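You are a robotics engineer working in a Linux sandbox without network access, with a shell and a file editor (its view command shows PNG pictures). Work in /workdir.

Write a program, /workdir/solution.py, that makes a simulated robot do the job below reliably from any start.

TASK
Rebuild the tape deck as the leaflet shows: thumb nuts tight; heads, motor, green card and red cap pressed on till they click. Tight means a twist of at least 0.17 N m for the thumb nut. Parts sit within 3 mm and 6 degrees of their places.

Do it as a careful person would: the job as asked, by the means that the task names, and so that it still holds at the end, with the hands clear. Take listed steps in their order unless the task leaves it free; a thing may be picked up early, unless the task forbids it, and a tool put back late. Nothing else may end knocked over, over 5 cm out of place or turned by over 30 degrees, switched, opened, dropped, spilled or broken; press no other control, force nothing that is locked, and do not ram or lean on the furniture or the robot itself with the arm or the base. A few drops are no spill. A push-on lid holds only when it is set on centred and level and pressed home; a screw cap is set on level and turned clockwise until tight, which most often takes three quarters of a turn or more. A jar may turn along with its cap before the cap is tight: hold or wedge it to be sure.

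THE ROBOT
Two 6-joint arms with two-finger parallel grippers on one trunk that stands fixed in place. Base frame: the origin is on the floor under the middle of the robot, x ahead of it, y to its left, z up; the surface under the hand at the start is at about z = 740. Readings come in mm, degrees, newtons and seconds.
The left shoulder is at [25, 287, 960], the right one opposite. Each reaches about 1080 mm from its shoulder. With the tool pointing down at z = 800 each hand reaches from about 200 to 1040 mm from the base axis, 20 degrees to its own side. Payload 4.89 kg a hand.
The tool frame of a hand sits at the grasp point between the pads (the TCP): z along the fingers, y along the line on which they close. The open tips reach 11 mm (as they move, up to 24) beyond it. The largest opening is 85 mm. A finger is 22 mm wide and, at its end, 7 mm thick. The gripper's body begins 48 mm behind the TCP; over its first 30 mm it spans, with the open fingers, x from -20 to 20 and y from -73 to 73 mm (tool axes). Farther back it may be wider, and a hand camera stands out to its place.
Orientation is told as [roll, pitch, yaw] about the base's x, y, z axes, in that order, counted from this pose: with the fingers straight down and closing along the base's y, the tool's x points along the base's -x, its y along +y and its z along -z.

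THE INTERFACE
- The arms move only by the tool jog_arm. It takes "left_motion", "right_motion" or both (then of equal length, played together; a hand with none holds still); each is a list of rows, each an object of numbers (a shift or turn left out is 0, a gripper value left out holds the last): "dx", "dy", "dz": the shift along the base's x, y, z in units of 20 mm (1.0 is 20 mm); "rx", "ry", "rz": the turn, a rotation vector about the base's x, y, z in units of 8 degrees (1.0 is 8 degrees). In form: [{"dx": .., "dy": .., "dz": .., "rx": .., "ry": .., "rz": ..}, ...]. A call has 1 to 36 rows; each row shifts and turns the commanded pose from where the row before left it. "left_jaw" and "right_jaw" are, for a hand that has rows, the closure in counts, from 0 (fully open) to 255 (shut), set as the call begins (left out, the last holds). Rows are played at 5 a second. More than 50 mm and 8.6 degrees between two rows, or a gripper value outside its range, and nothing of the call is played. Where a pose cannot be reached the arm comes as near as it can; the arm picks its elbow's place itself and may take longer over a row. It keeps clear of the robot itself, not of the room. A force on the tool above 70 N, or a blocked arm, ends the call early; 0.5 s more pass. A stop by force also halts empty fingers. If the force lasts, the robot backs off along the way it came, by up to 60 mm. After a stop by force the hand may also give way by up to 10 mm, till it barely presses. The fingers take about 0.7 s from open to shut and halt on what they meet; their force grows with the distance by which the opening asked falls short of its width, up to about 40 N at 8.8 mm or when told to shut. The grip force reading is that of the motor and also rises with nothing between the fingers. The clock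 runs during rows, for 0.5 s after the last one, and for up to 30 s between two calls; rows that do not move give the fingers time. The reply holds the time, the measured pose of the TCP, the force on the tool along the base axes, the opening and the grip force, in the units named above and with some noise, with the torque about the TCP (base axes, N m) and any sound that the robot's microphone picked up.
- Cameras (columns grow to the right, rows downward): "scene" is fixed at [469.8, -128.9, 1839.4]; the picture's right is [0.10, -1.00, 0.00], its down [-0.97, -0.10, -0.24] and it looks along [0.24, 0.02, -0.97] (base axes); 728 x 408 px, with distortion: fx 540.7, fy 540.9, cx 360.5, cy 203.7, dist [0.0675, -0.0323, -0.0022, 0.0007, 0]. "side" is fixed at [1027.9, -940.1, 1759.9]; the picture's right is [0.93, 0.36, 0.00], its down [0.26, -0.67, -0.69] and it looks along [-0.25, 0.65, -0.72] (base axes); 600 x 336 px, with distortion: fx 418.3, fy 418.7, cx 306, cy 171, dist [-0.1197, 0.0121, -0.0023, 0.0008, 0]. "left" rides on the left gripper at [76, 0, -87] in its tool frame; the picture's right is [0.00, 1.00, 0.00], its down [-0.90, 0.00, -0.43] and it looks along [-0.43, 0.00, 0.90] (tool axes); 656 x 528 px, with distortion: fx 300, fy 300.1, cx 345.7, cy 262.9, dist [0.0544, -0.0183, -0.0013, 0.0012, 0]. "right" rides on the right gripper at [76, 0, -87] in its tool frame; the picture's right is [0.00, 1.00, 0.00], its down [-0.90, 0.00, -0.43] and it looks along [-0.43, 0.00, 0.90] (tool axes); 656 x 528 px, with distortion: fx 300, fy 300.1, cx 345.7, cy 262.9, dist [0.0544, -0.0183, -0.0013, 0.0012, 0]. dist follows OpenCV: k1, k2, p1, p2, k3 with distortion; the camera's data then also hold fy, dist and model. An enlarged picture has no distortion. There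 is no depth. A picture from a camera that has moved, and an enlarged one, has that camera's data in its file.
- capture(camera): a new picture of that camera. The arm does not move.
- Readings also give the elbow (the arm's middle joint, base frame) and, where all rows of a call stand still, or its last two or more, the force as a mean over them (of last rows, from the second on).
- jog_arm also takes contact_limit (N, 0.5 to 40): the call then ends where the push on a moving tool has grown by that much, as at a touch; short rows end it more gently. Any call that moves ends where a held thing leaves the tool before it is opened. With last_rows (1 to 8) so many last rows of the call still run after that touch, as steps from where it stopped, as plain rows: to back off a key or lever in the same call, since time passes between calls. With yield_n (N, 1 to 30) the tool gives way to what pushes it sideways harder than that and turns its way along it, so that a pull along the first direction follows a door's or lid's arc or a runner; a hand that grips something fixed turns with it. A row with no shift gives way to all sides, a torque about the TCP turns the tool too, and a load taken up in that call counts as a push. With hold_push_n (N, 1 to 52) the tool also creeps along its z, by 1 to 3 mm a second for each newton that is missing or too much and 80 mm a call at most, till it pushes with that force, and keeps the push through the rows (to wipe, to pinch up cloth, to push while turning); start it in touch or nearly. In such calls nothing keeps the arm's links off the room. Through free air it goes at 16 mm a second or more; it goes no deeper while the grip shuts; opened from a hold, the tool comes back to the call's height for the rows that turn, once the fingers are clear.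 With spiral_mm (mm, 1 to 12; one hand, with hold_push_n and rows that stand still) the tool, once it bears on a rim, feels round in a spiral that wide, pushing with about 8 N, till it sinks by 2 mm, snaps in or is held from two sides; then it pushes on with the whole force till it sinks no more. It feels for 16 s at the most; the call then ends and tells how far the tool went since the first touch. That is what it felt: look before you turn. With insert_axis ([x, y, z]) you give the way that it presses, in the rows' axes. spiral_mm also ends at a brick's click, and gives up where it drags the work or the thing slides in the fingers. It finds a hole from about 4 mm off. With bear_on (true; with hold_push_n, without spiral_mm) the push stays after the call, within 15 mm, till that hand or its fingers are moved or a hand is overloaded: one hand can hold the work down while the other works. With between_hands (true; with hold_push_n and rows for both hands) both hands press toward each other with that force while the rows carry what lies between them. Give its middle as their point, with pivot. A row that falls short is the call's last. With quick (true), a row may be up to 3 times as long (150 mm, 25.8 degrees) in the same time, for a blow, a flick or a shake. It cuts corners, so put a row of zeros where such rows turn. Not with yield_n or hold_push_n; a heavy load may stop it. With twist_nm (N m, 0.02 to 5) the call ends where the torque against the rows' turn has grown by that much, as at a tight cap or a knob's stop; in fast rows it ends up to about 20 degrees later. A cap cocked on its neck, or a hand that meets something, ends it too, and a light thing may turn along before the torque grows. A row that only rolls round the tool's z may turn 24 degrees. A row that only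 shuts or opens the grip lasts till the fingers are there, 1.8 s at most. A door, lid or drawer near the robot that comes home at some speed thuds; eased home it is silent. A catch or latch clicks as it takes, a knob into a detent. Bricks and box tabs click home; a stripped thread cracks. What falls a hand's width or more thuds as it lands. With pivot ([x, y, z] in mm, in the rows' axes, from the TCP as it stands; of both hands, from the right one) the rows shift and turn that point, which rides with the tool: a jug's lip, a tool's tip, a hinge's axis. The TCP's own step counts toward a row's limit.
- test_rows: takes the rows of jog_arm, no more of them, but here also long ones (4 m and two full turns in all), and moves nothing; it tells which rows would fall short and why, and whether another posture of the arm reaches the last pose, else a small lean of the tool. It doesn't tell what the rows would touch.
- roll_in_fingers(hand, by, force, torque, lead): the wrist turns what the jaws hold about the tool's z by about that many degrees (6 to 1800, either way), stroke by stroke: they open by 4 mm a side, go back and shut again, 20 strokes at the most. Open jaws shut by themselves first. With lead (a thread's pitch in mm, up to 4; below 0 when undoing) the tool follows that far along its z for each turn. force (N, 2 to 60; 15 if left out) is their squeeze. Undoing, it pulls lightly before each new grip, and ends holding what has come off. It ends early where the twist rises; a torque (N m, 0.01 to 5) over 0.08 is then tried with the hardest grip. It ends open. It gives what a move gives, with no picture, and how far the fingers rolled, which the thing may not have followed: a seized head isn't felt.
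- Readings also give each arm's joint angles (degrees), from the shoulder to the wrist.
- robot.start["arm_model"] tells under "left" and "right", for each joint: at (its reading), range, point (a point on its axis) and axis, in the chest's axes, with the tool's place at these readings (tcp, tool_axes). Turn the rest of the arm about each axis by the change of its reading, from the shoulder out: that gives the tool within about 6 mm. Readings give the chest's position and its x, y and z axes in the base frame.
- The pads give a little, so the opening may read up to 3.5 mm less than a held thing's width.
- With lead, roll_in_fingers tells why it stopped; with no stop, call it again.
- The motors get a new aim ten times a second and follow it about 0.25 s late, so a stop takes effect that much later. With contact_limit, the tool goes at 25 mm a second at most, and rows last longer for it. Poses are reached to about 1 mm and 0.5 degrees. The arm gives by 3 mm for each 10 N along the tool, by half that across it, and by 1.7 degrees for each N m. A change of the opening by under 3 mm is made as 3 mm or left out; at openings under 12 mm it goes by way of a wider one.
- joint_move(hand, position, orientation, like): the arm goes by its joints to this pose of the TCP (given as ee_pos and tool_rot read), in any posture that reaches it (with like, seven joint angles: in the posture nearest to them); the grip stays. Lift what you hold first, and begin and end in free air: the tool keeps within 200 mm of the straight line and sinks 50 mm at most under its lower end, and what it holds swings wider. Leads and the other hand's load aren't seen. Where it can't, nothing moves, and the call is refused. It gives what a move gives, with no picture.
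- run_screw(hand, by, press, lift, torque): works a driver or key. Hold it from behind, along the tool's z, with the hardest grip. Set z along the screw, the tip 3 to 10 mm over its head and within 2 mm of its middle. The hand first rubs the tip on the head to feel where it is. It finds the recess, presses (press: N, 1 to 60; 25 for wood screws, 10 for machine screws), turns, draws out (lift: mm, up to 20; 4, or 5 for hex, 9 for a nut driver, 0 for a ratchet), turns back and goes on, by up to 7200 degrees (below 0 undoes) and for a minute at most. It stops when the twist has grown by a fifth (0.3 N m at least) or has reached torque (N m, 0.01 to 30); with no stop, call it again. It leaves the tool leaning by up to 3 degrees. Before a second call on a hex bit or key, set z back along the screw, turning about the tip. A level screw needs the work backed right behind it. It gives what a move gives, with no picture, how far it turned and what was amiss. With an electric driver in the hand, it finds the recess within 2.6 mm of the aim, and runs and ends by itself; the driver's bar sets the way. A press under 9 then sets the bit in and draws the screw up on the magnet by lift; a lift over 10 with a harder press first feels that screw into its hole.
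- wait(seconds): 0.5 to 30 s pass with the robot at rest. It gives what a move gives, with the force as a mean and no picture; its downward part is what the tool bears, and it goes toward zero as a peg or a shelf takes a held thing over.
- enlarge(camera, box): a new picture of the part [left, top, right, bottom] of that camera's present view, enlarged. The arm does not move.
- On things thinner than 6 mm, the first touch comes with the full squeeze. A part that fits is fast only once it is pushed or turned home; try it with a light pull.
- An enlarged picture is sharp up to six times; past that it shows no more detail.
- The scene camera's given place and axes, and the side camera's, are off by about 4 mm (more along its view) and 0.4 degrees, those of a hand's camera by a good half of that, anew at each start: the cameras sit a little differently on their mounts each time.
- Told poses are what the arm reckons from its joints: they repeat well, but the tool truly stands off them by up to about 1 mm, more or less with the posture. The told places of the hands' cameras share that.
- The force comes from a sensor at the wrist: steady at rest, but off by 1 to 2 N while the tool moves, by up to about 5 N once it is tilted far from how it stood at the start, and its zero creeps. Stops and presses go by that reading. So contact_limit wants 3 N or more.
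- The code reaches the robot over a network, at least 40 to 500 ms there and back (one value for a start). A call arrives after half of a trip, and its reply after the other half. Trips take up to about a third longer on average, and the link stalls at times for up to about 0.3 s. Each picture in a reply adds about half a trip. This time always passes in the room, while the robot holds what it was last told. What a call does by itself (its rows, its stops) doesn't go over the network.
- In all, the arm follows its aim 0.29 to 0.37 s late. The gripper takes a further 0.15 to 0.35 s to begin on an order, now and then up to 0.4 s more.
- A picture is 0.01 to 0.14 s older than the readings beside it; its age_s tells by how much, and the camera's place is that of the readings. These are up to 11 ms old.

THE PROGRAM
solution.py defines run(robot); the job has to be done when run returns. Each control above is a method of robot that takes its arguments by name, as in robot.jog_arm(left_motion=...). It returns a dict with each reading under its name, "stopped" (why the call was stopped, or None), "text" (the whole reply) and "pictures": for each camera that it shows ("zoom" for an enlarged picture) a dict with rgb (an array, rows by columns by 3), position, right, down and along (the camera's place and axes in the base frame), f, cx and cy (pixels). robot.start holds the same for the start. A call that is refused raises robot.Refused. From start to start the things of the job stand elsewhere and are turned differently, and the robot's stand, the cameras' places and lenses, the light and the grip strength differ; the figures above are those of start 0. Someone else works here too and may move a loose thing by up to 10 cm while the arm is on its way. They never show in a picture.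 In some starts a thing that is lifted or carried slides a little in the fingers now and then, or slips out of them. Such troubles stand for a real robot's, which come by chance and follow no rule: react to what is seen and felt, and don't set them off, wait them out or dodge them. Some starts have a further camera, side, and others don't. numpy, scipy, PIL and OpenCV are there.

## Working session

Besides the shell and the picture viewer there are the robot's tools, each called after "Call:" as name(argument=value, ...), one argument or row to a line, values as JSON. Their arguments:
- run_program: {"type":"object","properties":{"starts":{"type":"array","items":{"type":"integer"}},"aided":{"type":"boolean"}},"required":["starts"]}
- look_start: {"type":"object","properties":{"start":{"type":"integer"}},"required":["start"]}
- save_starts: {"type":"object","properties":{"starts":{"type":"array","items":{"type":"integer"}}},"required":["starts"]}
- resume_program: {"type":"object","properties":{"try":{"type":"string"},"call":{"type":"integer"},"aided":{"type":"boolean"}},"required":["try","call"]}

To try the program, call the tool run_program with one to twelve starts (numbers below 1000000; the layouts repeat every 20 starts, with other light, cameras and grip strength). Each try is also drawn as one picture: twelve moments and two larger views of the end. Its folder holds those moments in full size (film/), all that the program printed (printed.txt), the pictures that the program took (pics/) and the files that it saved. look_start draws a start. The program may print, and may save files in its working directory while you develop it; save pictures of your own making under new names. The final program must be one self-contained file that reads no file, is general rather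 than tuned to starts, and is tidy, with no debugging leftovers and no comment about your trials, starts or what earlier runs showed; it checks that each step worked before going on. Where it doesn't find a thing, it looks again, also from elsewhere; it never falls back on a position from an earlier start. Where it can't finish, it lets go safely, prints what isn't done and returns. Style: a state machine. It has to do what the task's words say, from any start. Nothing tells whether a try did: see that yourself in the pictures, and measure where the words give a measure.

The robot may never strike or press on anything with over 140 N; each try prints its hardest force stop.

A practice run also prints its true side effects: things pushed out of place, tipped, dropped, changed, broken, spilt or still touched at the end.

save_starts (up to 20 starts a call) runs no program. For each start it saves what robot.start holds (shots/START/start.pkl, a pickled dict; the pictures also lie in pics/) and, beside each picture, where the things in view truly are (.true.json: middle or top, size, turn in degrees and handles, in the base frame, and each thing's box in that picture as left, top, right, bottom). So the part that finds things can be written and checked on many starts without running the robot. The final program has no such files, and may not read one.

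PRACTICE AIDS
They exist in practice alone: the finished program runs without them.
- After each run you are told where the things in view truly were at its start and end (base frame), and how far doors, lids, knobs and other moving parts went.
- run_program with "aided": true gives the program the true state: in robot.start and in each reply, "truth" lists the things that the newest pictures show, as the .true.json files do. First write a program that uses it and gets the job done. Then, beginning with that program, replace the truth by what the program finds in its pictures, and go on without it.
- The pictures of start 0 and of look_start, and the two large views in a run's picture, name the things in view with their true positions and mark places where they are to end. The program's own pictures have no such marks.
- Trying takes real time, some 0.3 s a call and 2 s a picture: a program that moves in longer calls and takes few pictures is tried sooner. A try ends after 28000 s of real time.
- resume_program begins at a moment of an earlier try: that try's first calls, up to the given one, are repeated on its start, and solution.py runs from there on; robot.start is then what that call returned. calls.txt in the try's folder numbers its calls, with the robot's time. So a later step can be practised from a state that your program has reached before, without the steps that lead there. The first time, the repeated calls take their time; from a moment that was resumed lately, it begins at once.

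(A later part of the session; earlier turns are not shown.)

Call:
run_program(
  starts=[106,107,108,109,111,112],
)

```text
start 106: the program ran to its end; ended at 1466 s after 726 calls; force stops 0; side effects: none; picture: runs/036_start106/film.png
truly, at the start (base frame, mm): deck chassis middle [690.0, -16.0, 779.0], turned -90.0 degrees; dull drum half middle [788.0, 240.0, 752.0], turned 0.0 degrees; shiny drum half middle [823.0, -300.0, 751.0], turned -135.0 degrees; large cam gear middle [868.0, 288.0, 749.0], turned -106.0 degrees; reel table middle [820.0, -196.0, 751.0], turned 77.0 degrees; reel table middle [539.0, 160.0, 751.0], turned -1.0 degrees; idler gear middle [629.0, -350.0, 748.0], turned -149.0 degrees; small gear middle [828.0, 86.0, 748.0], turned 41.0 degrees; guide roller middle [672.0, -282.0, 750.0], turned -98.0 degrees; guide roller middle [750.0, 170.0, 750.0], turned 135.0 degrees; pinch roller middle [761.0, -200.0, 751.0], turned 69.0 degrees; bridge bar middle [511.0, -162.0, 744.0], turned -90.0 degrees; roller cap middle [492.0, 115.0, 745.0], turned 85.0 degrees; loading motor middle [805.0, -447.0, 752.0], turned -87.0 degrees; erase head middle [549.0, 269.0, 747.0], turned -112.0 degrees; audio head middle [900.0, -381.0, 748.0], turned 107.0 degrees
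truly, at the end (base frame, mm): deck chassis middle [690.0, -16.0, 779.0], turned -90.0 degrees; dull drum half middle [788.0, 240.0, 752.0], turned 0.0 degrees; shiny drum half middle [823.0, -300.0, 751.0], turned -135.0 degrees; large cam gear middle [868.0, 288.0, 749.0], turned -106.0 degrees; reel table middle [820.0, -196.0, 751.0], turned 77.0 degrees; reel table middle [539.0, 160.0, 751.0], turned -1.0 degrees; idler gear middle [634.0, 5.0, 774.0], turned -169.0 degrees; small gear middle [674.0, -121.0, 774.0], turned -72.0 degrees; guide roller middle [708.0, 68.0, 779.0], turned 73.0 degrees; guide roller middle [731.0, 137.0, 747.0], turned -160.0 degrees; pinch roller middle [711.0, -82.0, 779.0], turned 55.0 degrees; bridge bar middle [511.0, -162.0, 744.0], turned -90.0 degrees; roller cap middle [711.0, -82.0, 796.0], turned 55.0 degrees; loading motor middle [713.0, -126.0, 783.0], turned -118.0 degrees; erase head middle [686.0, 100.0, 779.0], turned -89.0 degrees; audio head middle [745.0, -50.0, 779.0], turned 90.0 degrees
The tape deck is rebuilt.

start 107: the program ran to its end; ended at 1578 s after 716 calls; force stops 0; side effects: none; picture: runs/036_start107/film.png
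truly, at the start (base frame, mm): deck chassis middle [712.0, 22.0, 779.0], turned -1.0 degrees; dull drum half middle [573.0, 367.0, 752.0], turned 114.0 degrees; shiny drum half middle [579.0, -324.0, 751.0], turned -83.0 degrees; large cam gear middle [880.0, 261.0, 749.0], turned 68.0 degrees; reel table middle [473.0, -204.0, 751.0], turned -118.0 degrees; reel table middle [698.0, 316.0, 751.0], turned -46.0 degrees; idler gear middle [809.0, -242.0, 748.0], turned 36.0 degrees; small gear middle [718.0, 206.0, 748.0], turned 21.0 degrees; guide roller middle [870.0, -224.0, 750.0], turned -39.0 degrees; guide roller middle [789.0, 313.0, 750.0], turned -36.0 degrees; pinch roller middle [875.0, -290.0, 751.0], turned -137.0 degrees; bridge bar middle [540.0, -14.0, 744.0], turned -88.0 degrees; roller cap middle [483.0, 129.0, 745.0], turned 53.0 degrees; loading motor middle [686.0, -365.0, 752.0], turned -101.0 degrees; erase head middle [802.0, 376.0, 747.0], turned -55.0 degrees; audio head middle [668.0, -194.0, 748.0], turned -66.0 degrees
truly, at the end (base frame, mm): deck chassis middle [712.0, 22.0, 779.0], turned -1.0 degrees; dull drum half middle [573.0, 367.0, 752.0], turned 114.0 degrees; shiny drum half middle [579.0, -324.0, 751.0], turned -83.0 degrees; large cam gear middle [880.0, 261.0, 749.0], turned 68.0 degrees; reel table middle [473.0, -204.0, 751.0], turned -118.0 degrees; reel table middle [698.0, 316.0, 751.0], turned -46.0 degrees; idler gear middle [690.0, -33.0, 774.0], turned 140.0 degrees; small gear middle [816.0, 3.0, 774.0], turned -121.0 degrees; guide roller middle [867.0, -225.0, 750.0], turned -38.0 degrees; guide roller middle [628.0, 41.0, 779.0], turned -80.0 degrees; pinch roller middle [778.0, 42.0, 779.0], turned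 -87.0 degrees; bridge bar middle [540.0, -14.0, 744.0], turned -88.0 degrees; roller cap middle [778.0, 41.0, 796.0], turned 40.0 degrees; loading motor middle [822.0, 43.0, 783.0], turned 87.0 degrees; erase head middle [596.0, 20.0, 779.0], turned 0.0 degrees; audio head middle [747.0, 76.0, 779.0], turned -1.0 degrees
The tape deck is rebuilt.

start 108: the program ran to its end; ended at 1448 s after 658 calls; force stops 0; side effects: none; picture: runs/036_start108/film.png
truly, at the start (base frame, mm): deck chassis middle [688.0, 76.0, 779.0], turned -87.0 degrees; dull drum half middle [835.0, 463.0, 752.0], turned -24.0 degrees; shiny drum half middle [884.0, -264.0, 751.0], turned 48.0 degrees; large cam gear middle [501.0, 397.0, 749.0], turned -31.0 degrees; reel table middle [637.0, -298.0, 751.0], turned -70.0 degrees; reel table middle [627.0, 282.0, 751.0], turned -99.0 degrees; idler gear middle [770.0, -120.0, 748.0], turned -67.0 degrees; small gear middle [697.0, 298.0, 748.0], turned -79.0 degrees; guide roller middle [556.0, -167.0, 750.0], turned -17.0 degrees; guide roller middle [836.0, 7.0, 750.0], turned 69.0 degrees; pinch roller middle [589.0, -143.0, 751.0], turned -83.0 degrees; bridge bar middle [549.0, 133.0, 744.0], turned -85.0 degrees; roller cap middle [502.0, 263.0, 745.0], turned -20.0 degrees; loading motor middle [783.0, -373.0, 752.0], turned 65.0 degrees; erase head middle [693.0, 350.0, 747.0], turned -134.0 degrees; audio head middle [491.0, 139.0, 748.0], turned -40.0 degrees
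truly, at the end (base frame, mm): deck chassis middle [691.0, 76.0, 779.0], turned -87.0 degrees; dull drum half middle [835.0, 463.0, 752.0], turned -24.0 degrees; shiny drum half middle [884.0, -264.0, 751.0], turned 48.0 degrees; large cam gear middle [501.0, 397.0, 749.0], turned -31.0 degrees; reel table middle [637.0, -298.0, 751.0], turned -70.0 degrees; reel table middle [627.0, 282.0, 751.0], turned -99.0 degrees; idler gear middle [634.0, 95.0, 774.0], turned -105.0 degrees; small gear middle [678.0, -29.0, 774.0], turned -32.0 degrees; guide roller middle [705.0, 161.0, 779.0], turned 165.0 degrees; guide roller middle [603.0, 264.0, 747.0], turned -136.0 degrees; pinch roller middle [714.0, 11.0, 779.0], turned 83.0 degrees; bridge bar middle [549.0, 133.0, 744.0], turned -84.0 degrees; roller cap middle [714.0, 11.0, 796.0], turned -35.0 degrees; loading motor middle [718.0, -33.0, 783.0], turned -147.0 degrees; erase head middle [681.0, 192.0, 779.0], turned 93.0 degrees; audio head middle [746.0, 44.0, 779.0], turned -87.0 degrees
The tape deck is rebuilt.

start 109: the program ran to its end; ended at 1878 s after 728 calls; force stops 0; side effects: none; picture: runs/036_start109/film.png
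truly, at the start (base frame, mm): deck chassis middle [736.0, -113.0, 779.0], turned -88.0 degrees; dull drum half middle [937.0, 295.0, 752.0], turned 160.0 degrees; shiny drum half middle [775.0, -312.0, 751.0], turned -84.0 degrees; large cam gear middle [567.0, 117.0, 749.0], turned -165.0 degrees; reel table middle [855.0, -398.0, 751.0], turned 100.0 degrees; reel table middle [530.0, -117.0, 751.0], turned -122.0 degrees; idler gear middle [648.0, -414.0, 748.0], turned 131.0 degrees; small gear middle [895.0, 202.0, 748.0], turned -55.0 degrees; guide roller middle [847.0, -316.0, 750.0], turned -45.0 degrees; guide roller middle [758.0, 192.0, 750.0], turned 19.0 degrees; pinch roller middle [882.0, -99.0, 751.0], turned 132.0 degrees; bridge bar middle [599.0, -131.0, 744.0], turned -86.0 degrees; roller cap middle [819.0, 82.0, 745.0], turned -166.0 degrees; loading motor middle [538.0, -228.0, 752.0], turned 125.0 degrees; erase head middle [544.0, -15.0, 747.0], turned -141.0 degrees; audio head middle [670.0, -326.0, 748.0], turned 28.0 degrees
truly, at the end (base frame, mm): deck chassis middle [737.0, -113.0, 779.0], turned -88.0 degrees; dull drum half middle [937.0, 295.0, 752.0], turned 160.0 degrees; shiny drum half middle [775.0, -312.0, 751.0], turned -84.0 degrees; large cam gear middle [567.0, 117.0, 749.0], turned -165.0 degrees; reel table middle [855.0, -398.0, 751.0], turned 100.0 degrees; reel table middle [530.0, -117.0, 751.0], turned -122.0 degrees; idler gear middle [679.0, -94.0, 774.0], turned 14.0 degrees; small gear middle [723.0, -218.0, 774.0], turned -54.0 degrees; guide roller middle [847.0, -316.0, 750.0], turned -45.0 degrees; guide roller middle [751.0, -29.0, 779.0], turned -39.0 degrees; pinch roller middle [760.0, -178.0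, 779.0], turned 109.0 degrees; bridge bar middle [599.0, -131.0, 744.0], turned -86.0 degrees; roller cap middle [759.0, -179.0, 796.0], turned 166.0 degrees; loading motor middle [763.0, -222.0, 783.0], turned 166.0 degrees; erase head middle [728.0, 2.0, 778.0], turned 91.0 degrees; audio head middle [792.0, -145.0, 778.0], turned 93.0 degrees
The tape deck is rebuilt.

start 111: the program ran to its end; ended at 1785 s after 811 calls; force stops 0; side effects: none; picture: runs/036_start111/film.png
truly, at the start (base frame, mm): deck chassis middle [780.0, 4.0, 779.0], turned -89.0 degrees; dull drum half middle [883.0, 411.0, 752.0], turned -180.0 degrees; shiny drum half middle [999.0, -402.0, 751.0], turned -129.0 degrees; large cam gear middle [1008.0, 303.0, 749.0], turned 58.0 degrees; reel table middle [763.0, -292.0, 751.0], turned -62.0 degrees; reel table middle [584.0, 291.0, 751.0], turned -77.0 degrees; idler gear middle [801.0, -222.0, 748.0], turned 2.0 degrees; small gear middle [675.0, 432.0, 748.0], turned -31.0 degrees; guide roller middle [659.0, -388.0, 750.0], turned 157.0 degrees; guide roller middle [566.0, 13.0, 750.0], turned 149.0 degrees; pinch roller middle [678.0, -300.0, 751.0], turned 141.0 degrees; bridge bar middle [558.0, -173.0, 744.0], turned -91.0 degrees; roller cap middle [529.0, 283.0, 745.0], turned -17.0 degrees; loading motor middle [704.0, -176.0, 752.0], turned 59.0 degrees; erase head middle [668.0, 250.0, 747.0], turned 23.0 degrees; audio head middle [697.0, -388.0, 748.0], turned -165.0 degrees
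truly, at the end (base frame, mm): deck chassis middle [780.0, 4.0, 779.0], turned -89.0 degrees; dull drum half middle [883.0, 411.0, 752.0], turned -180.0 degrees; shiny drum half middle [999.0, -402.0, 751.0], turned -129.0 degrees; large cam gear middle [1008.0, 303.0, 749.0], turned 58.0 degrees; reel table middle [763.0, -292.0, 751.0], turned -62.0 degrees; reel table middle [652.0, 233.0, 751.0], turned -78.0 degrees; idler gear middle [723.0, 25.0, 774.0], turned -86.0 degrees; small gear middle [763.0, -100.0, 774.0], turned 31.0 degrees; guide roller middle [659.0, -388.0, 750.0], turned 157.0 degrees; guide roller middle [797.0, 88.0, 779.0], turned 119.0 degrees; pinch roller middle [801.0, -61.0, 779.0], turned -71.0 degrees; bridge bar middle [558.0, -173.0, 744.0], turned -91.0 degrees; roller cap middle [800.0, -62.0, 796.0], turned 156.0 degrees; loading motor middle [803.0, -106.0, 783.0], turned -30.0 degrees; erase head middle [775.0, 120.0, 779.0], turned -90.0 degrees; audio head middle [834.0, -29.0, 778.0], turned 91.0 degrees
The tape deck is rebuilt.

start 112: the program ran to its end; ended at 1718 s after 722 calls; force stops 0; side effects: none; picture: runs/036_start112/film.png
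truly, at the start (base frame, mm): deck chassis middle [648.0, 96.0, 779.0], turned -91.0 degrees; dull drum half middle [568.0, 478.0, 752.0], turned -121.0 degrees; shiny drum half middle [712.0, -126.0, 751.0], turned -83.0 degrees; large cam gear middle [739.0, 357.0, 749.0], turned -37.0 degrees; reel table middle [524.0, -163.0, 751.0], turned -133.0 degrees; reel table middle [493.0, 308.0, 751.0], turned 38.0 degrees; idler gear middle [797.0, -99.0, 748.0], turned -128.0 degrees; small gear middle [805.0, 243.0, 748.0], turned 121.0 degrees; guide roller middle [685.0, -331.0, 750.0], turned 77.0 degrees; guide roller middle [561.0, 368.0, 750.0], turned 113.0 degrees; pinch roller middle [727.0, -223.0, 751.0], turned -148.0 degrees; bridge bar middle [500.0, 24.0, 744.0], turned -85.0 degrees; roller cap middle [771.0, 427.0, 745.0], turned 87.0 degrees; loading motor middle [523.0, -267.0, 752.0], turned 140.0 degrees; erase head middle [650.0, 361.0, 747.0], turned -15.0 degrees; audio head middle [636.0, -129.0, 748.0], turned 37.0 degrees
truly, at the end (base frame, mm): deck chassis middle [648.0, 95.0, 779.0], turned -91.0 degrees; dull drum half middle [568.0, 478.0, 752.0], turned -121.0 degrees; shiny drum half middle [712.0, -126.0, 751.0], turned -83.0 degrees; large cam gear middle [739.0, 357.0, 749.0], turned -37.0 degrees; reel table middle [524.0, -163.0, 751.0], turned -133.0 degrees; reel table middle [493.0, 308.0, 751.0], turned 38.0 degrees; idler gear middle [593.0, 118.0, 774.0], turned 19.0 degrees; small gear middle [629.0, -8.0, 774.0], turned 120.0 degrees; guide roller middle [685.0, -331.0, 750.0], turned 77.0 degrees; guide roller middle [668.0, 179.0, 779.0], turned 108.0 degrees; pinch roller middle [667.0, 29.0, 779.0], turned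 -110.0 degrees; bridge bar middle [500.0, 24.0, 744.0], turned -85.0 degrees; roller cap middle [667.0, 29.0, 796.0], turned 71.0 degrees; loading motor middle [668.0, -15.0, 783.0], turned 44.0 degrees; erase head middle [647.0, 212.0, 779.0], turned 89.0 degrees; audio head middle [701.0, 60.0, 778.0], turned 89.0 degrees
The tape deck is rebuilt.
```

```bash
cd /workdir && for s in 106 107 108 109 111 112; do echo "=== $s"; grep -n -E "doomed|TROUBLE|FETCH|GAVE|TIPPED|Trace|gripped" runs/036_start$s/log.txt | awk '/FETCH/{f=1} /gripped/{if(!f)next; f=0} {print}' | cut -c1-150; done
```

```text
=== 106
2:doomed ['guide roller', 'audio head', 'erase head', 'idler gear', 'small gear']
48:  TROUBLE DROP at deck [-173.   34.    8.] open 0.0 grip 36 F [-0.5, 2.2, 0.5] M [-0.12, 0.1, -0.11] stop=None []
55:  TROUBLE no hand can take the guide roller where it lies open 85.2 grip 0 F [0.3, -0.2, -0.7] M [0.01, 0.07, -0.01] stop=None ['4.66 times; it has
62:  FETCH True [-0. -0.  1.] [ 673. -282.  750.]
65:   gripped open 0.0 grip 34 F [-0.6, 0.0, 0.5] M [0.01, -0.08, 0.0] stop=None []
66:  TROUBLE the fingers missed the guide roller open 0.0 grip 34 F [-0.6, 0.0, 0.5] M [0.01, -0.08, 0.0] stop=None []
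123:  TROUBLE DROP at deck [175.   8.   9.] open 0.0 grip 36 F [-0.7, 0.9, 1.1] M [-0.24, 0.0, -0.18] stop=None []
130:  TROUBLE no hand can take the audio head where it lies open 84.8 grip 0 F [-0.4, -0.6, -1.6] M [0.04, -0.07, 0.03] stop=None ['5.25 times; it has
137:  FETCH True [-0.23 -0.97 -0.  ] [ 709. -186.  747.]
140:   gripped open 22.0 grip 44 F [-0.6, -0.3, 0.3] M [0.03, -0.1, 0.01] stop=None []
155:  TROUBLE the audio head does not come to lie well open 31.2 grip 0 F [-0.6, -0.2, 0.8] M [-0.05, -0.09, -0.07] stop=None []
204:  TROUBLE DROP at deck [ -21. -135.    9.] open 0.0 grip 35 F [-3.4, 1.4, 1.0] M [-0.22, -0.19, -0.2] stop=None []
211:  TROUBLE no hand can take the erase head where it lies open 85.2 grip 0 F [0.2, 0.0, -1.2] M [0.01, 0.07, 0.0] stop=None ['4.36 times; it has an 
218:  FETCH True [-1.   0.1 -0. ] [572.   7. 746.]
221:   gripped open 16.4 grip 44 F [-0.5, 0.7, -0.4] M [-0.1, -0.07, 0.02] stop=None []
370:  TROUBLE DROP at deck [ 112. -138.   22.] open 0.0 grip 36 F [-0.1, 0.9, 0.3] M [-0.14, 0.02, -0.11] stop=None []
377:  TROUBLE no hand can take the idler gear where it lies open 85.2 grip 0 F [-0.1, -0.3, -1.6] M [0.0, -0.04, 0.02] stop=None ['4.51 times; it has 
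384:  FETCH True [-0.  0.  1.] [ 576. -104.  748.]
387:   gripped open 38.0 grip 43 F [-0.4, 0.4, -0.1] M [-0.07, -0.06, 0.0] stop=None []
422:  TROUBLE DROP at deck [174. -19.  17.] open 0.0 grip 35 F [-3.8, -0.5, 1.9] M [-0.17, -0.25, -0.25] stop=None []
429:  TROUBLE no hand can take the small gear where it lies open 8.0 grip 0 F [0.2, 0.5, 0.0] M [-0.09, 0.03, 0.0] stop=None ['5.66 times; it has an f
436:  FETCH True [-0. -0.  1.] [ 701. -167.  748.]
439:   gripped open 26.4 grip 44 F [-0.4, 0.1, -0.4] M [-0.03, -0.04, 0.01] stop=None []
=== 107
2:doomed ['guide roller', 'motor', 'green card', 'small gear', 'pinch roller']
26:  TROUBLE DROP at deck [ 171. -240.   12.] open 0.0 grip 26 F [-0.3, -1.1, 2.6] M [-0.12, 0.27, 0.07] stop=None []
33:  TROUBLE no hand can take the pinch roller where it lies open 84.9 grip 0 F [-0.7, 0.5, -0.6] M [-0.12, -0.12, 0.04] stop=None ['5.64 times; it ha
40:  FETCH True [-0.93 -0.36  0.02] [ 885. -218.  748.]
43:   gripped open 16.5 grip 33 F [-0.5, 0.3, 0.7] M [0.02, -0.04, 0.03] stop=None []
89:  TROUBLE DROP at deck [ 76. 133.   6.] open 0.0 grip 26 F [1.6, 2.3, -2.9] M [-0.52, 0.29, -0.13] stop=None []
96:  TROUBLE no hand can take the guide roller where it lies open 85.2 grip 0 F [-0.1, -0.5, -1.0] M [0.05, 0.05, -0.01] stop=None ['4.60 times; it ha
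103:  FETCH True [-0.21 -0.98 -0.04] [794. 146. 747.]
106:   gripped open 12.9 grip 33 F [-0.4, 0.1, 0.2] M [-0.02, -0.05, 0.02] stop=None []
269:  TROUBLE DROP at deck [ 65. 145.  16.] open 0.0 grip 26 F [1.2, 2.6, -3.7] M [-0.63, 0.29, -0.09] stop=None []
276:  TROUBLE no hand can take the green card where it lies open 84.9 grip 0 F [0.0, -0.5, -0.8] M [0.04, 0.04, -0.03] stop=None ['3.51 times; it has 
283:  FETCH True [ 0.36  0.93 -0.07] [780. 162. 745.]
286:   gripped open 32.4 grip 32 F [-0.4, 0.0, 0.4] M [-0.02, -0.02, 0.01] stop=None []
347:  TROUBLE DROP at deck [-175.   52.   13.] open 0.0 grip 27 F [-0.9, 1.0, 1.4] M [-0.18, 0.05, -0.11] stop=None []
354:  TROUBLE no hand can take the motor where it lies open 85.2 grip 0 F [-0.1, 0.8, -0.4] M [-0.14, -0.05, 0.01] stop=None ['4.12 times; it has an f
361:  FETCH True [-0.  0.  1.] [564.  68. 756.]
364:   gripped open 24.3 grip 33 F [0.8, 1.7, 1.9] M [-0.25, 0.15, -0.06] stop=None []
425:  TROUBLE DROP at deck [ 16. 136.  10.] open 0.0 grip 26 F [2.4, 5.6, -1.2] M [-0.59, 0.18, -0.53] stop=None []
432:  TROUBLE no hand can take the small gear where it lies open 84.9 grip 0 F [-0.7, -0.4, -1.1] M [0.03, -0.01, 0.01] stop=None ['4.32 times; it has
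439:  FETCH True [-0.  0.  1.] [743. 131. 748.]
442:   gripped open 26.4 grip 32 F [-0.3, -0.1, 0.4] M [0.03, -0.01, 0.02] stop=None []
=== 108
2:doomed ['guide roller', 'pinch roller', 'erase head', 'green card', 'idler gear']
26:  TROUBLE the left arm was stopped in row 6 (left hand): the arm was blocked (forearm on something outside); the commanded pose is now the measured
52:  TROUBLE DROP at deck [-168.  -91.   11.] open 0.0 grip 28 F [0.1, 1.0, 0.3] M [-0.03, 0.1, -0.19] stop=None ['hardest press of base, trunk or arm
59:  TROUBLE no hand can take the guide roller where it lies open 84.8 grip 0 F [-0.2, -0.6, 0.2] M [0.09, 0.0, -0.02] stop=None ['4.60 times; it has 
66:  FETCH True [-0. -0.  1.] [ 556. -167.  750.]
69:   gripped open 12.8 grip 34 F [0.1, -0.5, 0.3] M [0.07, 0.01, -0.01] stop=None ['hardest press of base, trunk or arm so far: 81 N', 'stops so far:
151:  TROUBLE DROP at deck [-172.   80.   12.] open 0.0 grip 28 F [0.3, 1.0, 0.5] M [0.0, 0.15, -0.22] stop=None ['hardest press of base, trunk or arm
158:  TROUBLE no hand can take the erase head where it lies open 84.4 grip 0 F [0.1, 0.0, 0.4] M [0.05, 0.03, -0.04] stop=None ['4.25 times; it has an
165:  FETCH True [-0.58  0.82 -0.01] [766. 248. 747.]
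168:   gripped open 16.0 grip 35 F [0.7, 0.5, 0.8] M [-0.06, 0.09, 0.01] stop=None ['hardest press of base, trunk or arm so far: 81 N', 'stops so far:
178:  TROUBLE the fingers missed the erase head open 0.0 grip 28 F [0.1, 0.3, -0.6] M [-0.05, -0.04, 0.0] stop=None ['hardest press of base, trunk or 
263:  TROUBLE DROP at deck [-179.  -84.   14.] open 0.0 grip 27 F [-1.0, 0.3, 0.8] M [0.13, 0.04, -0.04] stop=None ['hardest press of base, trunk or a
270:  TROUBLE no hand can take the green card where it lies open 84.8 grip 0 F [-0.3, -0.5, 0.5] M [0.09, -0.03, -0.04] stop=None ['3.49 times; it has
277:  FETCH True [0.11 0.87 0.47] [605. 243. 752.]
280:   gripped open 40.3 grip 34 F [0.1, 0.0, 0.7] M [-0.04, 0.0, 0.04] stop=None ['hardest press of base, trunk or arm so far: 81 N', 'stops so far: 
366:  TROUBLE DROP at deck [-148. -139.   21.] open 0.0 grip 28 F [-0.3, -1.6, -3.0] M [-0.11, -0.31, 0.2] stop=None ['hardest press of base, trunk or
373:  TROUBLE no hand can take the idler gear where it lies open 85.1 grip 0 F [0.2, -0.9, -1.1] M [0.1, -0.01, 0.06] stop=None ['3.94 times; it has a
380:  FETCH True [-0.  0.  1.] [570. 202. 748.]
383:   gripped open 38.3 grip 36 F [0.3, -0.2, 1.2] M [0.04, 0.06, -0.01] stop=None ['hardest press of base, trunk or arm so far: 81 N', 'stops so far
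=== 109
2:doomed ['motor', 'idler gear', 'pinch roller', 'erase head', 'green card']
26:  TROUBLE DROP at deck [169.  55.   9.] open 0.0 grip 30 F [-1.8, -1.2, 2.4] M [-0.19, -0.02, -0.13] stop=None []
34:  TROUBLE the pinch roller is not where it seemed to be open 84.7 grip 0 F [0.6, 0.4, -0.7] M [-0.07, 0.06, -0.03] stop=None ['6.02 times; it has a
46:  FETCH True [-0.06 -1.   -0.01] [ 806. -274.  748.]
49:   gripped open 16.8 grip 38 F [-0.9, 0.8, 3.1] M [-0.07, 0.06, 0.0] stop=None []
150:  TROUBLE the erase head is not where it was seen open 85.3 grip 0 F [-0.3, 2.1, -1.9] M [-0.06, -0.2, -0.12] stop=None ['2.40 times; it has an f,
174:  TROUBLE DROP at deck [ -74. -134.   15.] open 0.0 grip 31 F [-1.0, 0.2, -0.4] M [-0.1, -0.09, -0.02] stop=None []
181:  FETCH True [-0.8  -0.32  0.51] [610. -38. 754.]
184:   gripped open 13.9 grip 38 F [0.2, 0.0, 3.0] M [0.07, -0.18, 0.0] stop=None []
269:  TROUBLE DROP at deck [-179.   22.   10.] open 0.0 grip 30 F [-1.5, 1.6, -0.7] M [-0.21, -0.14, 0.2] stop=None ['hardest press of base, trunk or 
276:  TROUBLE no hand can take the green card where it lies open 85.3 grip 0 F [0.1, 0.3, 1.3] M [-0.02, -0.04, -0.02] stop=None ['3.45 times; it has 
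283:  FETCH True [-0.15  0.99 -0.07] [753.  62. 745.]
286:   gripped open 29.3 grip 38 F [0.9, 1.5, 0.7] M [-0.21, 0.15, 0.01] stop=None ['hardest press of base, trunk or arm so far: 77 N', 'stops so far:
347:  TROUBLE DROP at deck [   1. -134.   15.] open 0.0 grip 30 F [-0.9, 0.6, -0.4] M [-0.14, -0.07, -0.06] stop=None ['hardest press of base, trunk o
354:  TROUBLE no hand can take the motor where it lies open 85.3 grip 0 F [0.9, 1.4, -1.1] M [-0.26, 0.12, -0.03] stop=None ['4.91 times; it has an f,
361:  FETCH True [-0.3  -0.95  0.04] [ 625. -136.  752.]
364:   gripped open 35.7 grip 38 F [0.2, 1.4, 0.0] M [-0.24, 0.05, 0.02] stop=None ['hardest press of base, trunk or arm so far: 77 N', 'stops so far:
414:  TROUBLE DROP at deck [206. 139.  17.] open 0.0 grip 31 F [-1.3, 0.8, -1.5] M [-0.12, -0.22, -0.1] stop=None ['hardest press of base, trunk or ar
422:  TROUBLE no hand can take the idler gear where it lies open 85.3 grip 0 F [0.6, 1.4, -1.3] M [-0.23, 0.11, -0.02] stop=None ['4.60 times; it has 
429:  FETCH True [0. 0. 1.] [ 908. -303.  748.]
432:   gripped open 13.9 grip 38 F [-0.9, 2.2, 3.7] M [-0.27, -0.03, -0.07] stop=None ['hardest press of base, trunk or arm so far: 77 N', 'stops so f
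=== 111
2:doomed ['erase head', 'red cap', 'idler gear', 'pinch roller', 'small gear']
26:  TROUBLE DROP at deck [172.  34.  10.] open 0.0 grip 30 F [-1.5, -1.0, -1.3] M [0.23, -0.13, -0.09] stop=None []
33:  TROUBLE no hand can take the pinch roller where it lies open 85.2 grip 0 F [0.3, -0.2, -0.2] M [0.04, 0.05, -0.04] stop=None ['5.81 times; it has
40:  FETCH True [-0.16 -0.99  0.01] [ 820. -157.  748.]
43:   gripped open 16.8 grip 37 F [-0.2, 0.4, 0.5] M [0.0, 0.0, 0.01] stop=None []
172:  TROUBLE DROP at deck [-179.  -69.   11.] open 0.0 grip 30 F [-1.3, 0.0, 0.9] M [0.08, -0.08, 0.1] stop=None []
179:  TROUBLE no hand can take the erase head where it lies open 84.8 grip 0 F [0.0, -1.0, 0.5] M [0.13, 0.0, -0.05] stop=None ['4.14 times; it has an
186:  FETCH True [0.55 0.83 0.01] [707. 169. 746.]
189:   gripped open 16.0 grip 37 F [0.6, -0.2, 2.1] M [0.01, 0.1, 0.0] stop=None []
239:  TROUBLE DROP at deck [-167.   61.    7.] open 0.0 grip 30 F [-0.7, 0.1, 0.9] M [0.08, -0.03, 0.02] stop=None []
246:  TROUBLE no hand can take the red cap where it lies open 84.8 grip 0 F [-0.4, -1.4, 0.6] M [0.19, -0.07, -0.04] stop=None ['5.02 times; it has an
253:  FETCH True [-0.02  1.    0.02] [837. 164. 746.]
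256:   gripped open 12.8 grip 37 F [1.5, -0.5, 1.8] M [0.06, 0.17, 0.01] stop=None []
274:  TROUBLE the red cap is not where it seemed to be open 84.8 grip 0 F [-0.2, -0.8, 1.6] M [0.15, -0.06, -0.04] stop=None ['5.10 times; it has an f
313:  TROUBLE the red cap does not come to lie well open 20.8 grip 0 F [-0.1, 0.7, 0.7] M [0.04, 0.03, -0.07] stop=None ['hardest press of base, trunk
433:  TROUBLE DROP at deck [175. -29.  17.] open 0.0 grip 30 F [-2.4, -1.2, -1.0] M [0.23, -0.23, 0.0] stop=None ['hardest press of base, trunk or arm
440:  TROUBLE no hand can take the idler gear where it lies open 84.8 grip 0 F [0.0, 0.1, 0.4] M [0.02, 0.03, -0.03] stop=None ['5.06 times; it has an
447:  FETCH True [-0. -0.  1.] [ 780. -156.  748.]
450:   gripped open 38.0 grip 37 F [-0.8, -0.8, 1.0] M [0.11, -0.11, -0.01] stop=None ['hardest press of base, trunk or arm so far: 78 N', 'stops so f
485:  TROUBLE DROP at deck [169. -83.  16.] open 0.0 grip 30 F [2.4, 2.3, -6.4] M [0.35, -0.34, 0.03] stop=None ['hardest press of base, trunk or arm 
492:  TROUBLE no hand can take the small gear where it lies open 8.0 grip 0 F [0.3, -0.7, 0.9] M [0.09, 0.03, 0.0] stop=None ['5.71 times; it has an f
499:  FETCH True [ 0. -0.  1.] [ 725. -149.  748.]
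502:   gripped open 12.8 grip 37 F [-1.9, -1.9, 6.7] M [0.18, -0.14, -0.04] stop=None ['hardest press of base, trunk or arm so far: 78 N', 'stops so f
=== 112
2:doomed ['erase head', 'audio head', 'guide roller', 'idler gear', 'pinch roller']
26:  TROUBLE DROP at deck [  29. -136.   11.] open 0.0 grip 35 F [-1.3, -1.4, 0.9] M [0.18, -0.02, 0.07] stop=None []
33:  TROUBLE no hand can take the pinch roller where it lies open 85.2 grip 0 F [-0.9, 0.0, -0.3] M [0.0, -0.13, 0.03] stop=None ['4.51 times; it has 
40:  FETCH True [0.97 0.24 0.  ] [517.  79. 748.]
43:   gripped open 16.8 grip 44 F [-0.5, -0.2, 2.3] M [0.06, -0.22, 0.01] stop=None []
89:  TROUBLE DROP at deck [174. -10.   8.] open 0.0 grip 36 F [-0.1, 0.9, -1.2] M [0.17, 0.0, -0.1] stop=None []
96:  TROUBLE no hand can take the guide roller where it lies open 84.4 grip 0 F [-0.2, -0.7, 0.2] M [0.11, -0.03, 0.02] stop=None ['4.73 times; it has
103:  FETCH True [0.34 0.94 0.03] [644. -64. 747.]
106:   gripped open 12.8 grip 44 F [-0.4, -0.3, 0.3] M [0.05, -0.04, 0.02] stop=None []
163:  TROUBLE DROP at deck [ -39. -135.   10.] open 0.0 grip 35 F [-1.8, -1.2, 0.5] M [0.17, -0.06, 0.14] stop=None []
170:  TROUBLE no hand can take the audio head where it lies open 84.8 grip 0 F [0.6, 0.2, 0.1] M [-0.03, 0.08, -0.02] stop=None ['4.02 times; it has a
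177:  FETCH True [-0.98  0.18  0.02] [529. 134. 748.]
180:   gripped open 22.0 grip 44 F [-0.3, -0.5, 0.8] M [0.08, -0.04, 0.03] stop=None []
240:  TROUBLE DROP at deck [ 142. -134.   11.] open 0.0 grip 36 F [-0.1, 0.5, -1.4] M [0.06, -0.1, -0.07] stop=None []
247:  TROUBLE no hand can take the erase head where it lies open 84.8 grip 0 F [-0.6, -0.5, 0.6] M [0.07, -0.11, 0.03] stop=None ['4.45 times; it has 
254:  FETCH True [-0.8  -0.5   0.34] [524. -34. 752.]
257:   gripped open 15.9 grip 44 F [-0.6, 0.0, 0.6] M [0.02, -0.1, 0.03] stop=None []
405:  TROUBLE DROP at deck [177.  57.  20.] open 0.0 grip 36 F [3.2, -0.9, 2.5] M [-0.18, 0.13, 0.25] stop=None []
412:  TROUBLE no hand can take the idler gear where it lies open 84.8 grip 0 F [0.6, 0.2, 0.2] M [-0.01, 0.07, -0.03] stop=None ['4.70 times; it has a
419:  FETCH True [-0. -0.  1.] [692. -75. 748.]
422:   gripped open 13.6 grip 44 F [-0.7, 0.3, 0.8] M [-0.03, -0.1, 0.01] stop=stopped in row 1 (left hand): the held thing left the tool; the command
```

```bash
cd /workdir && sed -n 18,34p runs/036_start108/log.txt | cut -c1-330; echo; for s in 109 111; do n=$(grep -n -m1 "hardest press" runs/036_start$s/log.txt | cut -d: -f1); echo "=== $s $n"; sed -n "$((n-14)),$((n+3))p" runs/036_start$s/log.txt | cut -c1-300; done; echo; grep -l "hardest press" runs/*/log.txt
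```

```text
== approach [pinch roller] call 53 t=93 real=117
  #11 [('guide rol', 0.95), ('thumb nut', 0.89), ('pinch rol', 0.92)]
== pick [pinch roller] call 55 t=102 real=123
  plan left 0.5 w17 (589,-144,769 y-165 l-0) (711,11,797 y3 l0) mounts
   gripped open 16.7 grip 35 F [0.4, -0.2, 0.5] M [0.01, 0.06, -0.01] stop=None []
  #12 held [-0.63  0.43 29.51] change [-0.13  0.42  0.   -0.    0.    0.  ] support 0.83
   lifted open 16.7 grip 34 F [0.0, 0.3, -0.4] M [-0.06, 0.02, 0.0] stop=None []
== aim [pinch roller] call 61 t=112 real=132
  TROUBLE the left arm was stopped in row 6 (left hand): the arm was blocked (forearm on something outside); the commanded pose is now the measured one open 16.7 grip 35 F [1.4, 1.5, -0.3] M [-0.11, 0.06, -0.02] stop=stopped in row 6 (left hand): the arm was blocked (forearm on something outside); the commanded pose is now the m
== recover [pinch roller] call 63 t=118 real=140
== aim [pinch roller] call 64 t=120 real=142
  #13 held [-0.62  0.42 29.51] change [ 0.01 -0.01  0.   -0.   -0.    0.  ] support 0.94
  #14 deck change [ 2.6   0.04  0.    0.   -0.   -0.22] support 0.88
  #15 held [-0.61  0.41 29.51] change [ 0.01 -0.    0.   -0.   -0.    0.  ] support 0.93
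  #16 deck change [-0.04 -0.06  0.   -0.   -0.    0.04] support 0.89
== lower [pinch roller] call 68 t=128 real=155
   entry off [ 0.51 -0.38 33.5   0.1   0.01  0.05] open 16.7 grip 35 F [0.0, 0.3, 0.4] M [-0.06, 0.03, 0.01] stop=None ['hardest press of base, trunk or arm so far: 81 N', 'stops so far: 1']

=== 109 198
   gripped open 13.9 grip 38 F [0.2, 0.0, 3.0] M [0.07, -0.18, 0.0] stop=None []
   lifted open 13.9 grip 37 F [0.5, -0.1, 1.6] M [0.08, -0.04, -0.01] stop=None []
== set_aside [erase head] call 262 t=681 real=680
   put open 13.9 grip 38 F [-1.4, -0.1, 3.9] M [-0.23, -0.05, -0.05] stop=stopped in row 7 (right hand): the force on the tool changed by as much as was asked; the commanded pose now lies on the row's line, as far along as the tool got []
== choose [erase head] call 267 t=694 real=693
== inspect [erase head] call 267 t=694 real=693
  #79 hunt [800. 150. 747.] [0.02 1.   0.01] 0.84 | [800. 150. 747.] [-0.02 -1.    0.  ] 0.60 | [800. 148. 749.] [-0.04 -0.95 -0.31] 0.46
== pick [erase head] call 273 t=710 real=721
  plan left 7.3 w14 (800,159,766 y-91 l-25) (790,167,761 y120 l65) aside
   gripped open 13.9 grip 38 F [-0.3, 1.7, 0.1] M [-0.24, -0.05, 0.04] stop=None []
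  #82 held [-12.55   0.22  27.61] change [-1.2   0.4   0.54  0.01 -0.    0.03] support 0.88
   lifted open 13.9 grip 39 F [0.1, 1.0, 0.5] M [-0.13, 0.0, 0.0] stop=None []
== set_aside [erase head] call 280 t=748 real=746
  #83 held [-12.55   0.27  27.62] change [ 0.    0.04  0.01 -0.   -0.    0.  ] support 0.98
   put open 13.9 grip 38 F [-2.2, 2.0, -1.4] M [-0.26, -0.22, 0.21] stop=stopped in row 6 (left hand): the arm was blocked (forearm on something outside); the commanded pose is now the measured one ['the left forearm leant on something, up to 78 N', 'hardest press of base, trunk or arm so far: 77 N'
== choose [erase head] call 286 t=765 real=766
== inspect [erase head] call 286 t=765 real=766
  #84 hunt [802. 151. 752.] [-0.02  0.    1.  ] 0.80 | [802. 151. 752.] [ 0.02 -0.01 -1.  ] 0.59 | [806. 153. 757.] [-0.82 -0.55 -0.13] 0.40
=== 111 270
   gripped open 12.8 grip 37 F [1.5, -0.5, 1.8] M [0.06, 0.17, 0.01] stop=None []
   lifted open 12.8 grip 37 F [0.5, -0.6, 0.3] M [0.07, 0.06, -0.01] stop=None []
== set_aside [red cap] call 407 t=887 real=948
   put open 12.8 grip 37 F [0.3, -0.4, 2.0] M [0.04, 0.0, 0.01] stop=stopped in row 7 (left hand): the force on the tool changed by as much as was asked; the commanded pose now lies on the row's line, as far along as the tool got []
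== choose [red cap] call 412 t=898 real=959
== inspect [red cap] call 412 t=898 real=959
  #98 hunt [825. 200. 746.] [-1.   -0.01 -0.02] 0.90 | [825. 200. 747.] [1.   0.02 0.03] 0.63 | [826. 200. 747.] [ 0.96 -0.06 -0.29] 0.60
== pick [red cap] call 418 t=912 real=974
  plan left 7.3 w13 (817,199,766 y0 l-6) (817,213,761 y120 l65) aside
   gripped open 12.8 grip 37 F [1.0, -0.2, 0.8] M [0.07, 0.1, 0.02] stop=None []
  #101 held [-11.    -0.13  20.57] change [0.19 0.56 0.   0.   0.   0.02] support 0.79
   lifted open 12.8 grip 37 F [1.1, 0.6, -0.8] M [-0.09, 0.13, -0.01] stop=None []
== set_aside [red cap] call 424 t=928 real=987
  #102 held [-11.01  -0.08  20.56] change [-0.01  0.05 -0.01 -0.    0.    0.  ] support 0.99
   put open 12.8 grip 37 F [-0.5, 2.1, -0.8] M [-0.2, -0.07, -0.13] stop=stopped in row 7 (left hand): the arm was blocked (forearm on something outside); the commanded pose is now the measured one ['the left forearm leant on something, up to 79 N', 'hardest press of base, trunk or arm so far: 78 N'
== choose [red cap] call 430 t=943 real=1006
== inspect [red cap] call 430 t=943 real=1006
  #103 hunt 

runs/028_start63/log.txt
runs/036_start108/log.txt
runs/036_start109/log.txt
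runs/036_start111/log.txt
```

```bash
cd /workdir && sed -n 38,80p runs/036_start106/log.txt | cut -c1-260; echo; sed -n 164,190p runs/036_start108/log.txt | cut -c1-220
```

```text
== next_step [pinch roller] call 72 t=129 real=151
== choose [guide roller] call 72 t=129 real=151
== approach [guide roller] call 72 t=129 real=151
  #20 [('guide rol', 0.94)]
== pick [guide roller] call 75 t=140 real=159
  plan left 0.2 w13 (750,171,769 y-15 l-0) (708,68,798 y-60 l0) mounts
   gripped open 12.8 grip 44 F [-0.1, 0.8, 0.4] M [-0.13, -0.02, 0.01] stop=None []
  #21 held [ 0.03  0.24 29.9 ] change [ 0.25  0.83 -0.    0.   -0.   -0.  ] support 0.90
   lifted open 12.8 grip 44 F [-0.4, 0.2, -0.3] M [-0.02, -0.04, -0.01] stop=None []
== aim [guide roller] call 81 t=149 real=167
  TROUBLE DROP at deck [-173.   34.    8.] open 0.0 grip 36 F [-0.5, 2.2, 0.5] M [-0.12, 0.1, -0.11] stop=None []
== recover [guide roller] call 86 t=162 real=180
== search [guide roller] call 88 t=164 real=183
  #22 [('large cam', 0.84), ('white ree', 0.83), ('black ree', 0.75), ('small gea', 0.8), ('dull drum', 0.96), ('guide rol_', 0.96), ('green car_', 0.75), ('thumb nut', 0.73)]
== choose [guide roller] call 90 t=171 real=189
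== inspect [guide roller] call 90 t=171 real=189
  #23 hunt [732. 138. 746.] [-0.34  0.94 -0.01] 0.92 | [732. 138. 746.] [ 0.34 -0.94  0.01] 0.92 | [732. 135. 747.] [ 0.2  -0.93  0.3 ] 0.71
  TROUBLE no hand can take the guide roller where it lies open 85.2 grip 0 F [0.3, -0.2, -0.7] M [0.01, 0.07, -0.01] stop=None ['4.66 times; it has an f, cx and cy of its own']
== recover [guide roller] call 96 t=187 real=212
== survey [guide roller] call 97 t=194 real=216
   [('audio hea_', [900.0, -382.0], 0.93), ('large cam', [869.0, 288.0], 0.85), ('small gea', [829.0, 87.0], 0.81), ('motor_', [805.0, -448.0], 0.88), ('shiny dru', [823.0, -300.0], 0.92), ('white ree', [820.0, -196.0], 0.84), ('dull drum', [788.0, 240.0], 0.9
== choose [guide roller] call 128 t=228 real=264
== inspect [guide roller] call 128 t=228 real=264
  #26 hunt [ 673. -282.  750.] [-0.01  0.01  1.  ] 0.92 | [ 670. -278.  752.] [ 0.3  -0.46  0.83] 0.43 | [ 673. -287.  752.] [0.04 0.52 0.85] 0.38
  FETCH True [-0. -0.  1.] [ 673. -282.  750.]
== pick [guide roller] call 134 t=249 real=284
  plan right 4.5 w13 (673,-282,765 y-0 l-0) (725,-225,765 y-0 l-0) aside
   gripped open 0.0 grip 34 F [-0.6, 0.0, 0.5] M [0.01, -0.08, 0.0] stop=None []
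  TROUBLE the fingers missed the guide roller open 0.0 grip 34 F [-0.6, 0.0, 0.5] M [0.01, -0.08, 0.0] stop=None []
== recover [guide roller] call 138 t=262 real=291
== search [guide roller] call 140 t=266 real=294
  #29 [('motor_', 0.88), ('shiny dru', 0.92), ('white ree', 0.84), ('bridge ba', 0.9), ('guide rol', 0.85), ('thumb nut', 0.89), ('motor', 0.52), ('idler gea', 0.7)]
== choose [guide roller] call 142 t=268 real=296
== inspect [guide roller] call 142 t=268 real=296
  #30 hunt [ 754. -286.  750.] [0.   0.02 1.  ] 0.91 | [ 754. -291.  752.] [0.05 0.55 0.84] 0.42 | [ 757. -289.  750.] [-0.25  0.23  0.94] 0.42
== pick [guide roller] call 148 t=283 real=314
  plan right 0.6 w13 (754,-286,769 y-105 l-0) (708,68,798 y60 l-0) mounts
   gripped open 12.8 grip 43 F [-1.1, 0.3, 0.2] M [-0.04, -0.15, 0.0] stop=None []
  #33 held [ 0.76 -0.11 29.3 ] change [ 0.26 -0.32  0.    0.   -0.    0.  ] support 0.89
   lifted open 12.8 grip 43 F [-0.4, -0.1, -0.3] M [0.01, -0.06, -0.01] stop=None []
== aim [guide roller] call 154 t=295 real=325
  #34 held [ 0.75 -0.14 29.3 ] change [-0.01 -0.03 -0.   -0.   -0.    0.  ] support 0.93
  #35 deck change [-0.09 -0.47  0.    0.   -0.   -0.05] support 0.96

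  #61 hunt [766. 248. 747.] [-0.58  0.82 -0.01] 0.84 | [766. 249. 746.] [ 0.59 -0.81 -0.01] 0.71 | [765. 248. 750.] [-0.59  0.81  0.02] 0.51
  FETCH True [-0.58  0.82 -0.01] [766. 248. 747.]
== pick [erase head] call 282 t=529 real=611
  plan left 5.4 w18 (766,248,765 y-60 l-0) (775,300,765 y-0 l-0) aside
   gripped open 16.0 grip 35 F [0.7, 0.5, 0.8] M [-0.06, 0.09, 0.01] stop=None ['hardest press of base, trunk or arm so far: 81 N', 'stops so far: 1']
   lifted open 16.0 grip 34 F [0.3, 0.3, 0.1] M [-0.03, 0.07, -0.01] stop=None ['hardest press of base, trunk or arm so far: 81 N', 'stops so far: 1']
== set_aside [erase head] call 287 t=566 real=635
   put open 16.0 grip 35 F [0.2, 0.2, 1.8] M [-0.02, 0.07, 0.01] stop=stopped in row 7 (left hand): the force on the tool changed by as much as was asked; the commanded pose now lies on the row's line, as far along as th
== choose [erase head] call 292 t=576 real=646
== inspect [erase head] call 292 t=576 real=646
  #64 hunt [777. 300. 747.] [-1.    0.01 -0.01] 0.83 | [777. 300. 747.] [ 1.   -0.    0.03] 0.68 | [773. 301. 753.] [0.32 0.1  0.94] 0.45
== pick [erase head] call 298 t=591 real=675
  plan right 13.7 w16 (760,301,768 y-178 l46) (756,315,769 y30 l-45) aside
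   gripped open 0.0 grip 28 F [0.1, 0.3, -0.6] M [-0.05, -0.04, 0.0] stop=None ['hardest press of base, trunk or arm so far: 81 N', 'stops so far: 1']
  TROUBLE the fingers missed the erase head open 0.0 grip 28 F [0.1, 0.3, -0.6] M [-0.05, -0.04, 0.0] stop=None ['hardest press of base, trunk or arm so far: 81 N', 'stops so far: 1']
== recover [erase head] call 304 t=627 real=697
== search [erase head] call 306 t=631 real=700
  #67 [('dull drum', 0.95), ('black ree', 0.78), ('guide rol_', 0.87), ('erase hea_', 0.86), ('small gea', 0.68)]
== choose [erase head] call 310 t=644 real=709
== inspect [erase head] call 310 t=644 real=709
  #68 hunt [829. 220. 747.] [-0.99 -0.17 -0.01] 0.81 | [829. 220. 747.] [0.98 0.18 0.  ] 0.66 | [825. 221. 753.] [0.35 0.38 0.85] 0.46
== pick [erase head] call 316 t=660 real=738
  plan right 16.7 w16 (818,219,770 y11 l-25) (687,-146,763 y-60 l65) aside
   gripped open 16.0 grip 35 F [0.2, 0.6, 0.7] M [-0.11, 0.08, -0.01] stop=None ['hardest press of base, trunk or arm so far: 81 N', 'stops so far: 1']
  #71 held [-12.81   0.22  32.61] change [-2.04  0.07  0.97  0.01  0.    0.03] support 0.71
   lifted open 16.0 grip 35 F [0.5, 0.7, 0.1] M [-0.09, 0.08, -0.05] stop=None ['hardest press of base, trunk or arm so far: 81 N', 'stops so far: 1']
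== set_aside [erase head] call 323 t=695 real=761
```

```bash
cd /workdir && n=$(grep -n -m1 "hardest press" runs/028_start63/log.txt | cut -d: -f1); sed -n "$((n-9)),$((n+1))p" runs/028_start63/log.txt | cut -c1-420; ls runs/036_start109; sed -n 280,287p runs/036_start109/calls.txt | cut -c1-400; cat tmp/reach.py | head -30; grep -o "the left forearm[^]]*" runs/036_start109/log.txt | head -3
```

```text
== approach [audio head] call 248 t=534 real=440
  #79 [('audio hea_', 0.88)]
== pick [audio head] call 250 t=538 real=443
  plan left 9.5 w22 (925,69,767 y-50 l-25) (733,-135,761 y-150 l65) aside
   gripped open 22.0 grip 32 F [-0.5, -1.0, -0.4] M [0.12, -0.12, 0.1] stop=None []
  #80 held [-11.59  -0.22  26.8 ] change [-0.84  0.26  0.39  0.01 -0.    0.02] support 0.84 [0.21 0.83]
   lifted open 22.0 grip 32 F [0.1, -1.2, -1.0] M [0.1, -0.01, 0.07] stop=None []
== set_aside [audio head] call 256 t=550 real=452
  #81 held [-11.62  -0.2   26.76] change [-0.02  0.03 -0.04 -0.    0.    0.  ] support 0.98 [1.04 0.99]
   put open 22.0 grip 32 F [-1.6, 1.2, -2.0] M [0.06, -0.3, -0.22] stop=stopped in row 7 (left hand): the arm was blocked (forearm on something outside); the commanded pose is now the measured one ['the left forearm leant on something, up to 81 N', 'hardest press of base, trunk or arm so far: 80 N', 'stops so far: 1']
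== choose [audio head] call 262 t=565 real=466
calls.txt
ck
dbg
film
film.png
log.txt
pics
printed.txt
solution.py
views
280 747.6 s jog_arm
281 755.7 s jog_arm
282 756.0 s enlarge
283 758.4 s jog_arm
284 761.0 s jog_arm
285 762.9 s jog_arm
286 764.8 s jog_arm
287 771.3 s jog_arm
import sys,pickle,json,glob;sys.path.insert(0,'/workdir')
from sol import *
class R: pass
def arms(s):
    r=R();r.start=pickle.load(open(f'/workdir/shots/{s}/start.pkl','rb'));l=Link(r);return [Arm(l,h) for h in HANDS]
def truth(s):
    out={}
    for f in glob.glob(f'/workdir/shots/{s}/pics/*.true.json'):
        J=json.load(open(f));J=J['things'] if isinstance(J,dict) else J
        for t in J: out[(t['name'],tuple(t['centre']))]=t
    return list(out.values())
if __name__=='__main__':
  import sol;sol.LONGEST_STRETCH=816.9
  for s in range(20):
    A=arms(s);th=truth(s);c=[t for t in th if t['name']=='deck chassis'][0]
    D=placed(turn('z',c['yaw']),(*c['centre'][:2],764))
    def L(p): return min(np.hypot(np.sqrt(distance(p,a.base)**2-134**2)-100,p[2]+242-960) for a in A)
    worst=max((L(apply(D,(*st.place[:2],st.place[2]+st.kind.hold+23))),L(apply(D,(*st.place[:2],max(70,st.pin_top+16)+st.kind.hold+23))),st.kind.name) for st in STEPS)
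    far=[(t['name'][:8],t['tilt'],int(L([*t['centre'][:2],870]))) for t in th if L([*t['centre'][:2],870])>805]
    print(s,len(th),'place %.0f hover %.0f %s'%worst,far)
  a=A[0];print(a.posture(a.pose),a.reading('joint angles'),a.reading('elbow'));a=A[1];print(a.posture(a.pose),a.reading('joint angles'),a.reading('elbow'))
the left forearm leant on something, up to 78 N', 'hardest press of base, trunk or arm so far: 77 N', 'stops so far: 1'
```

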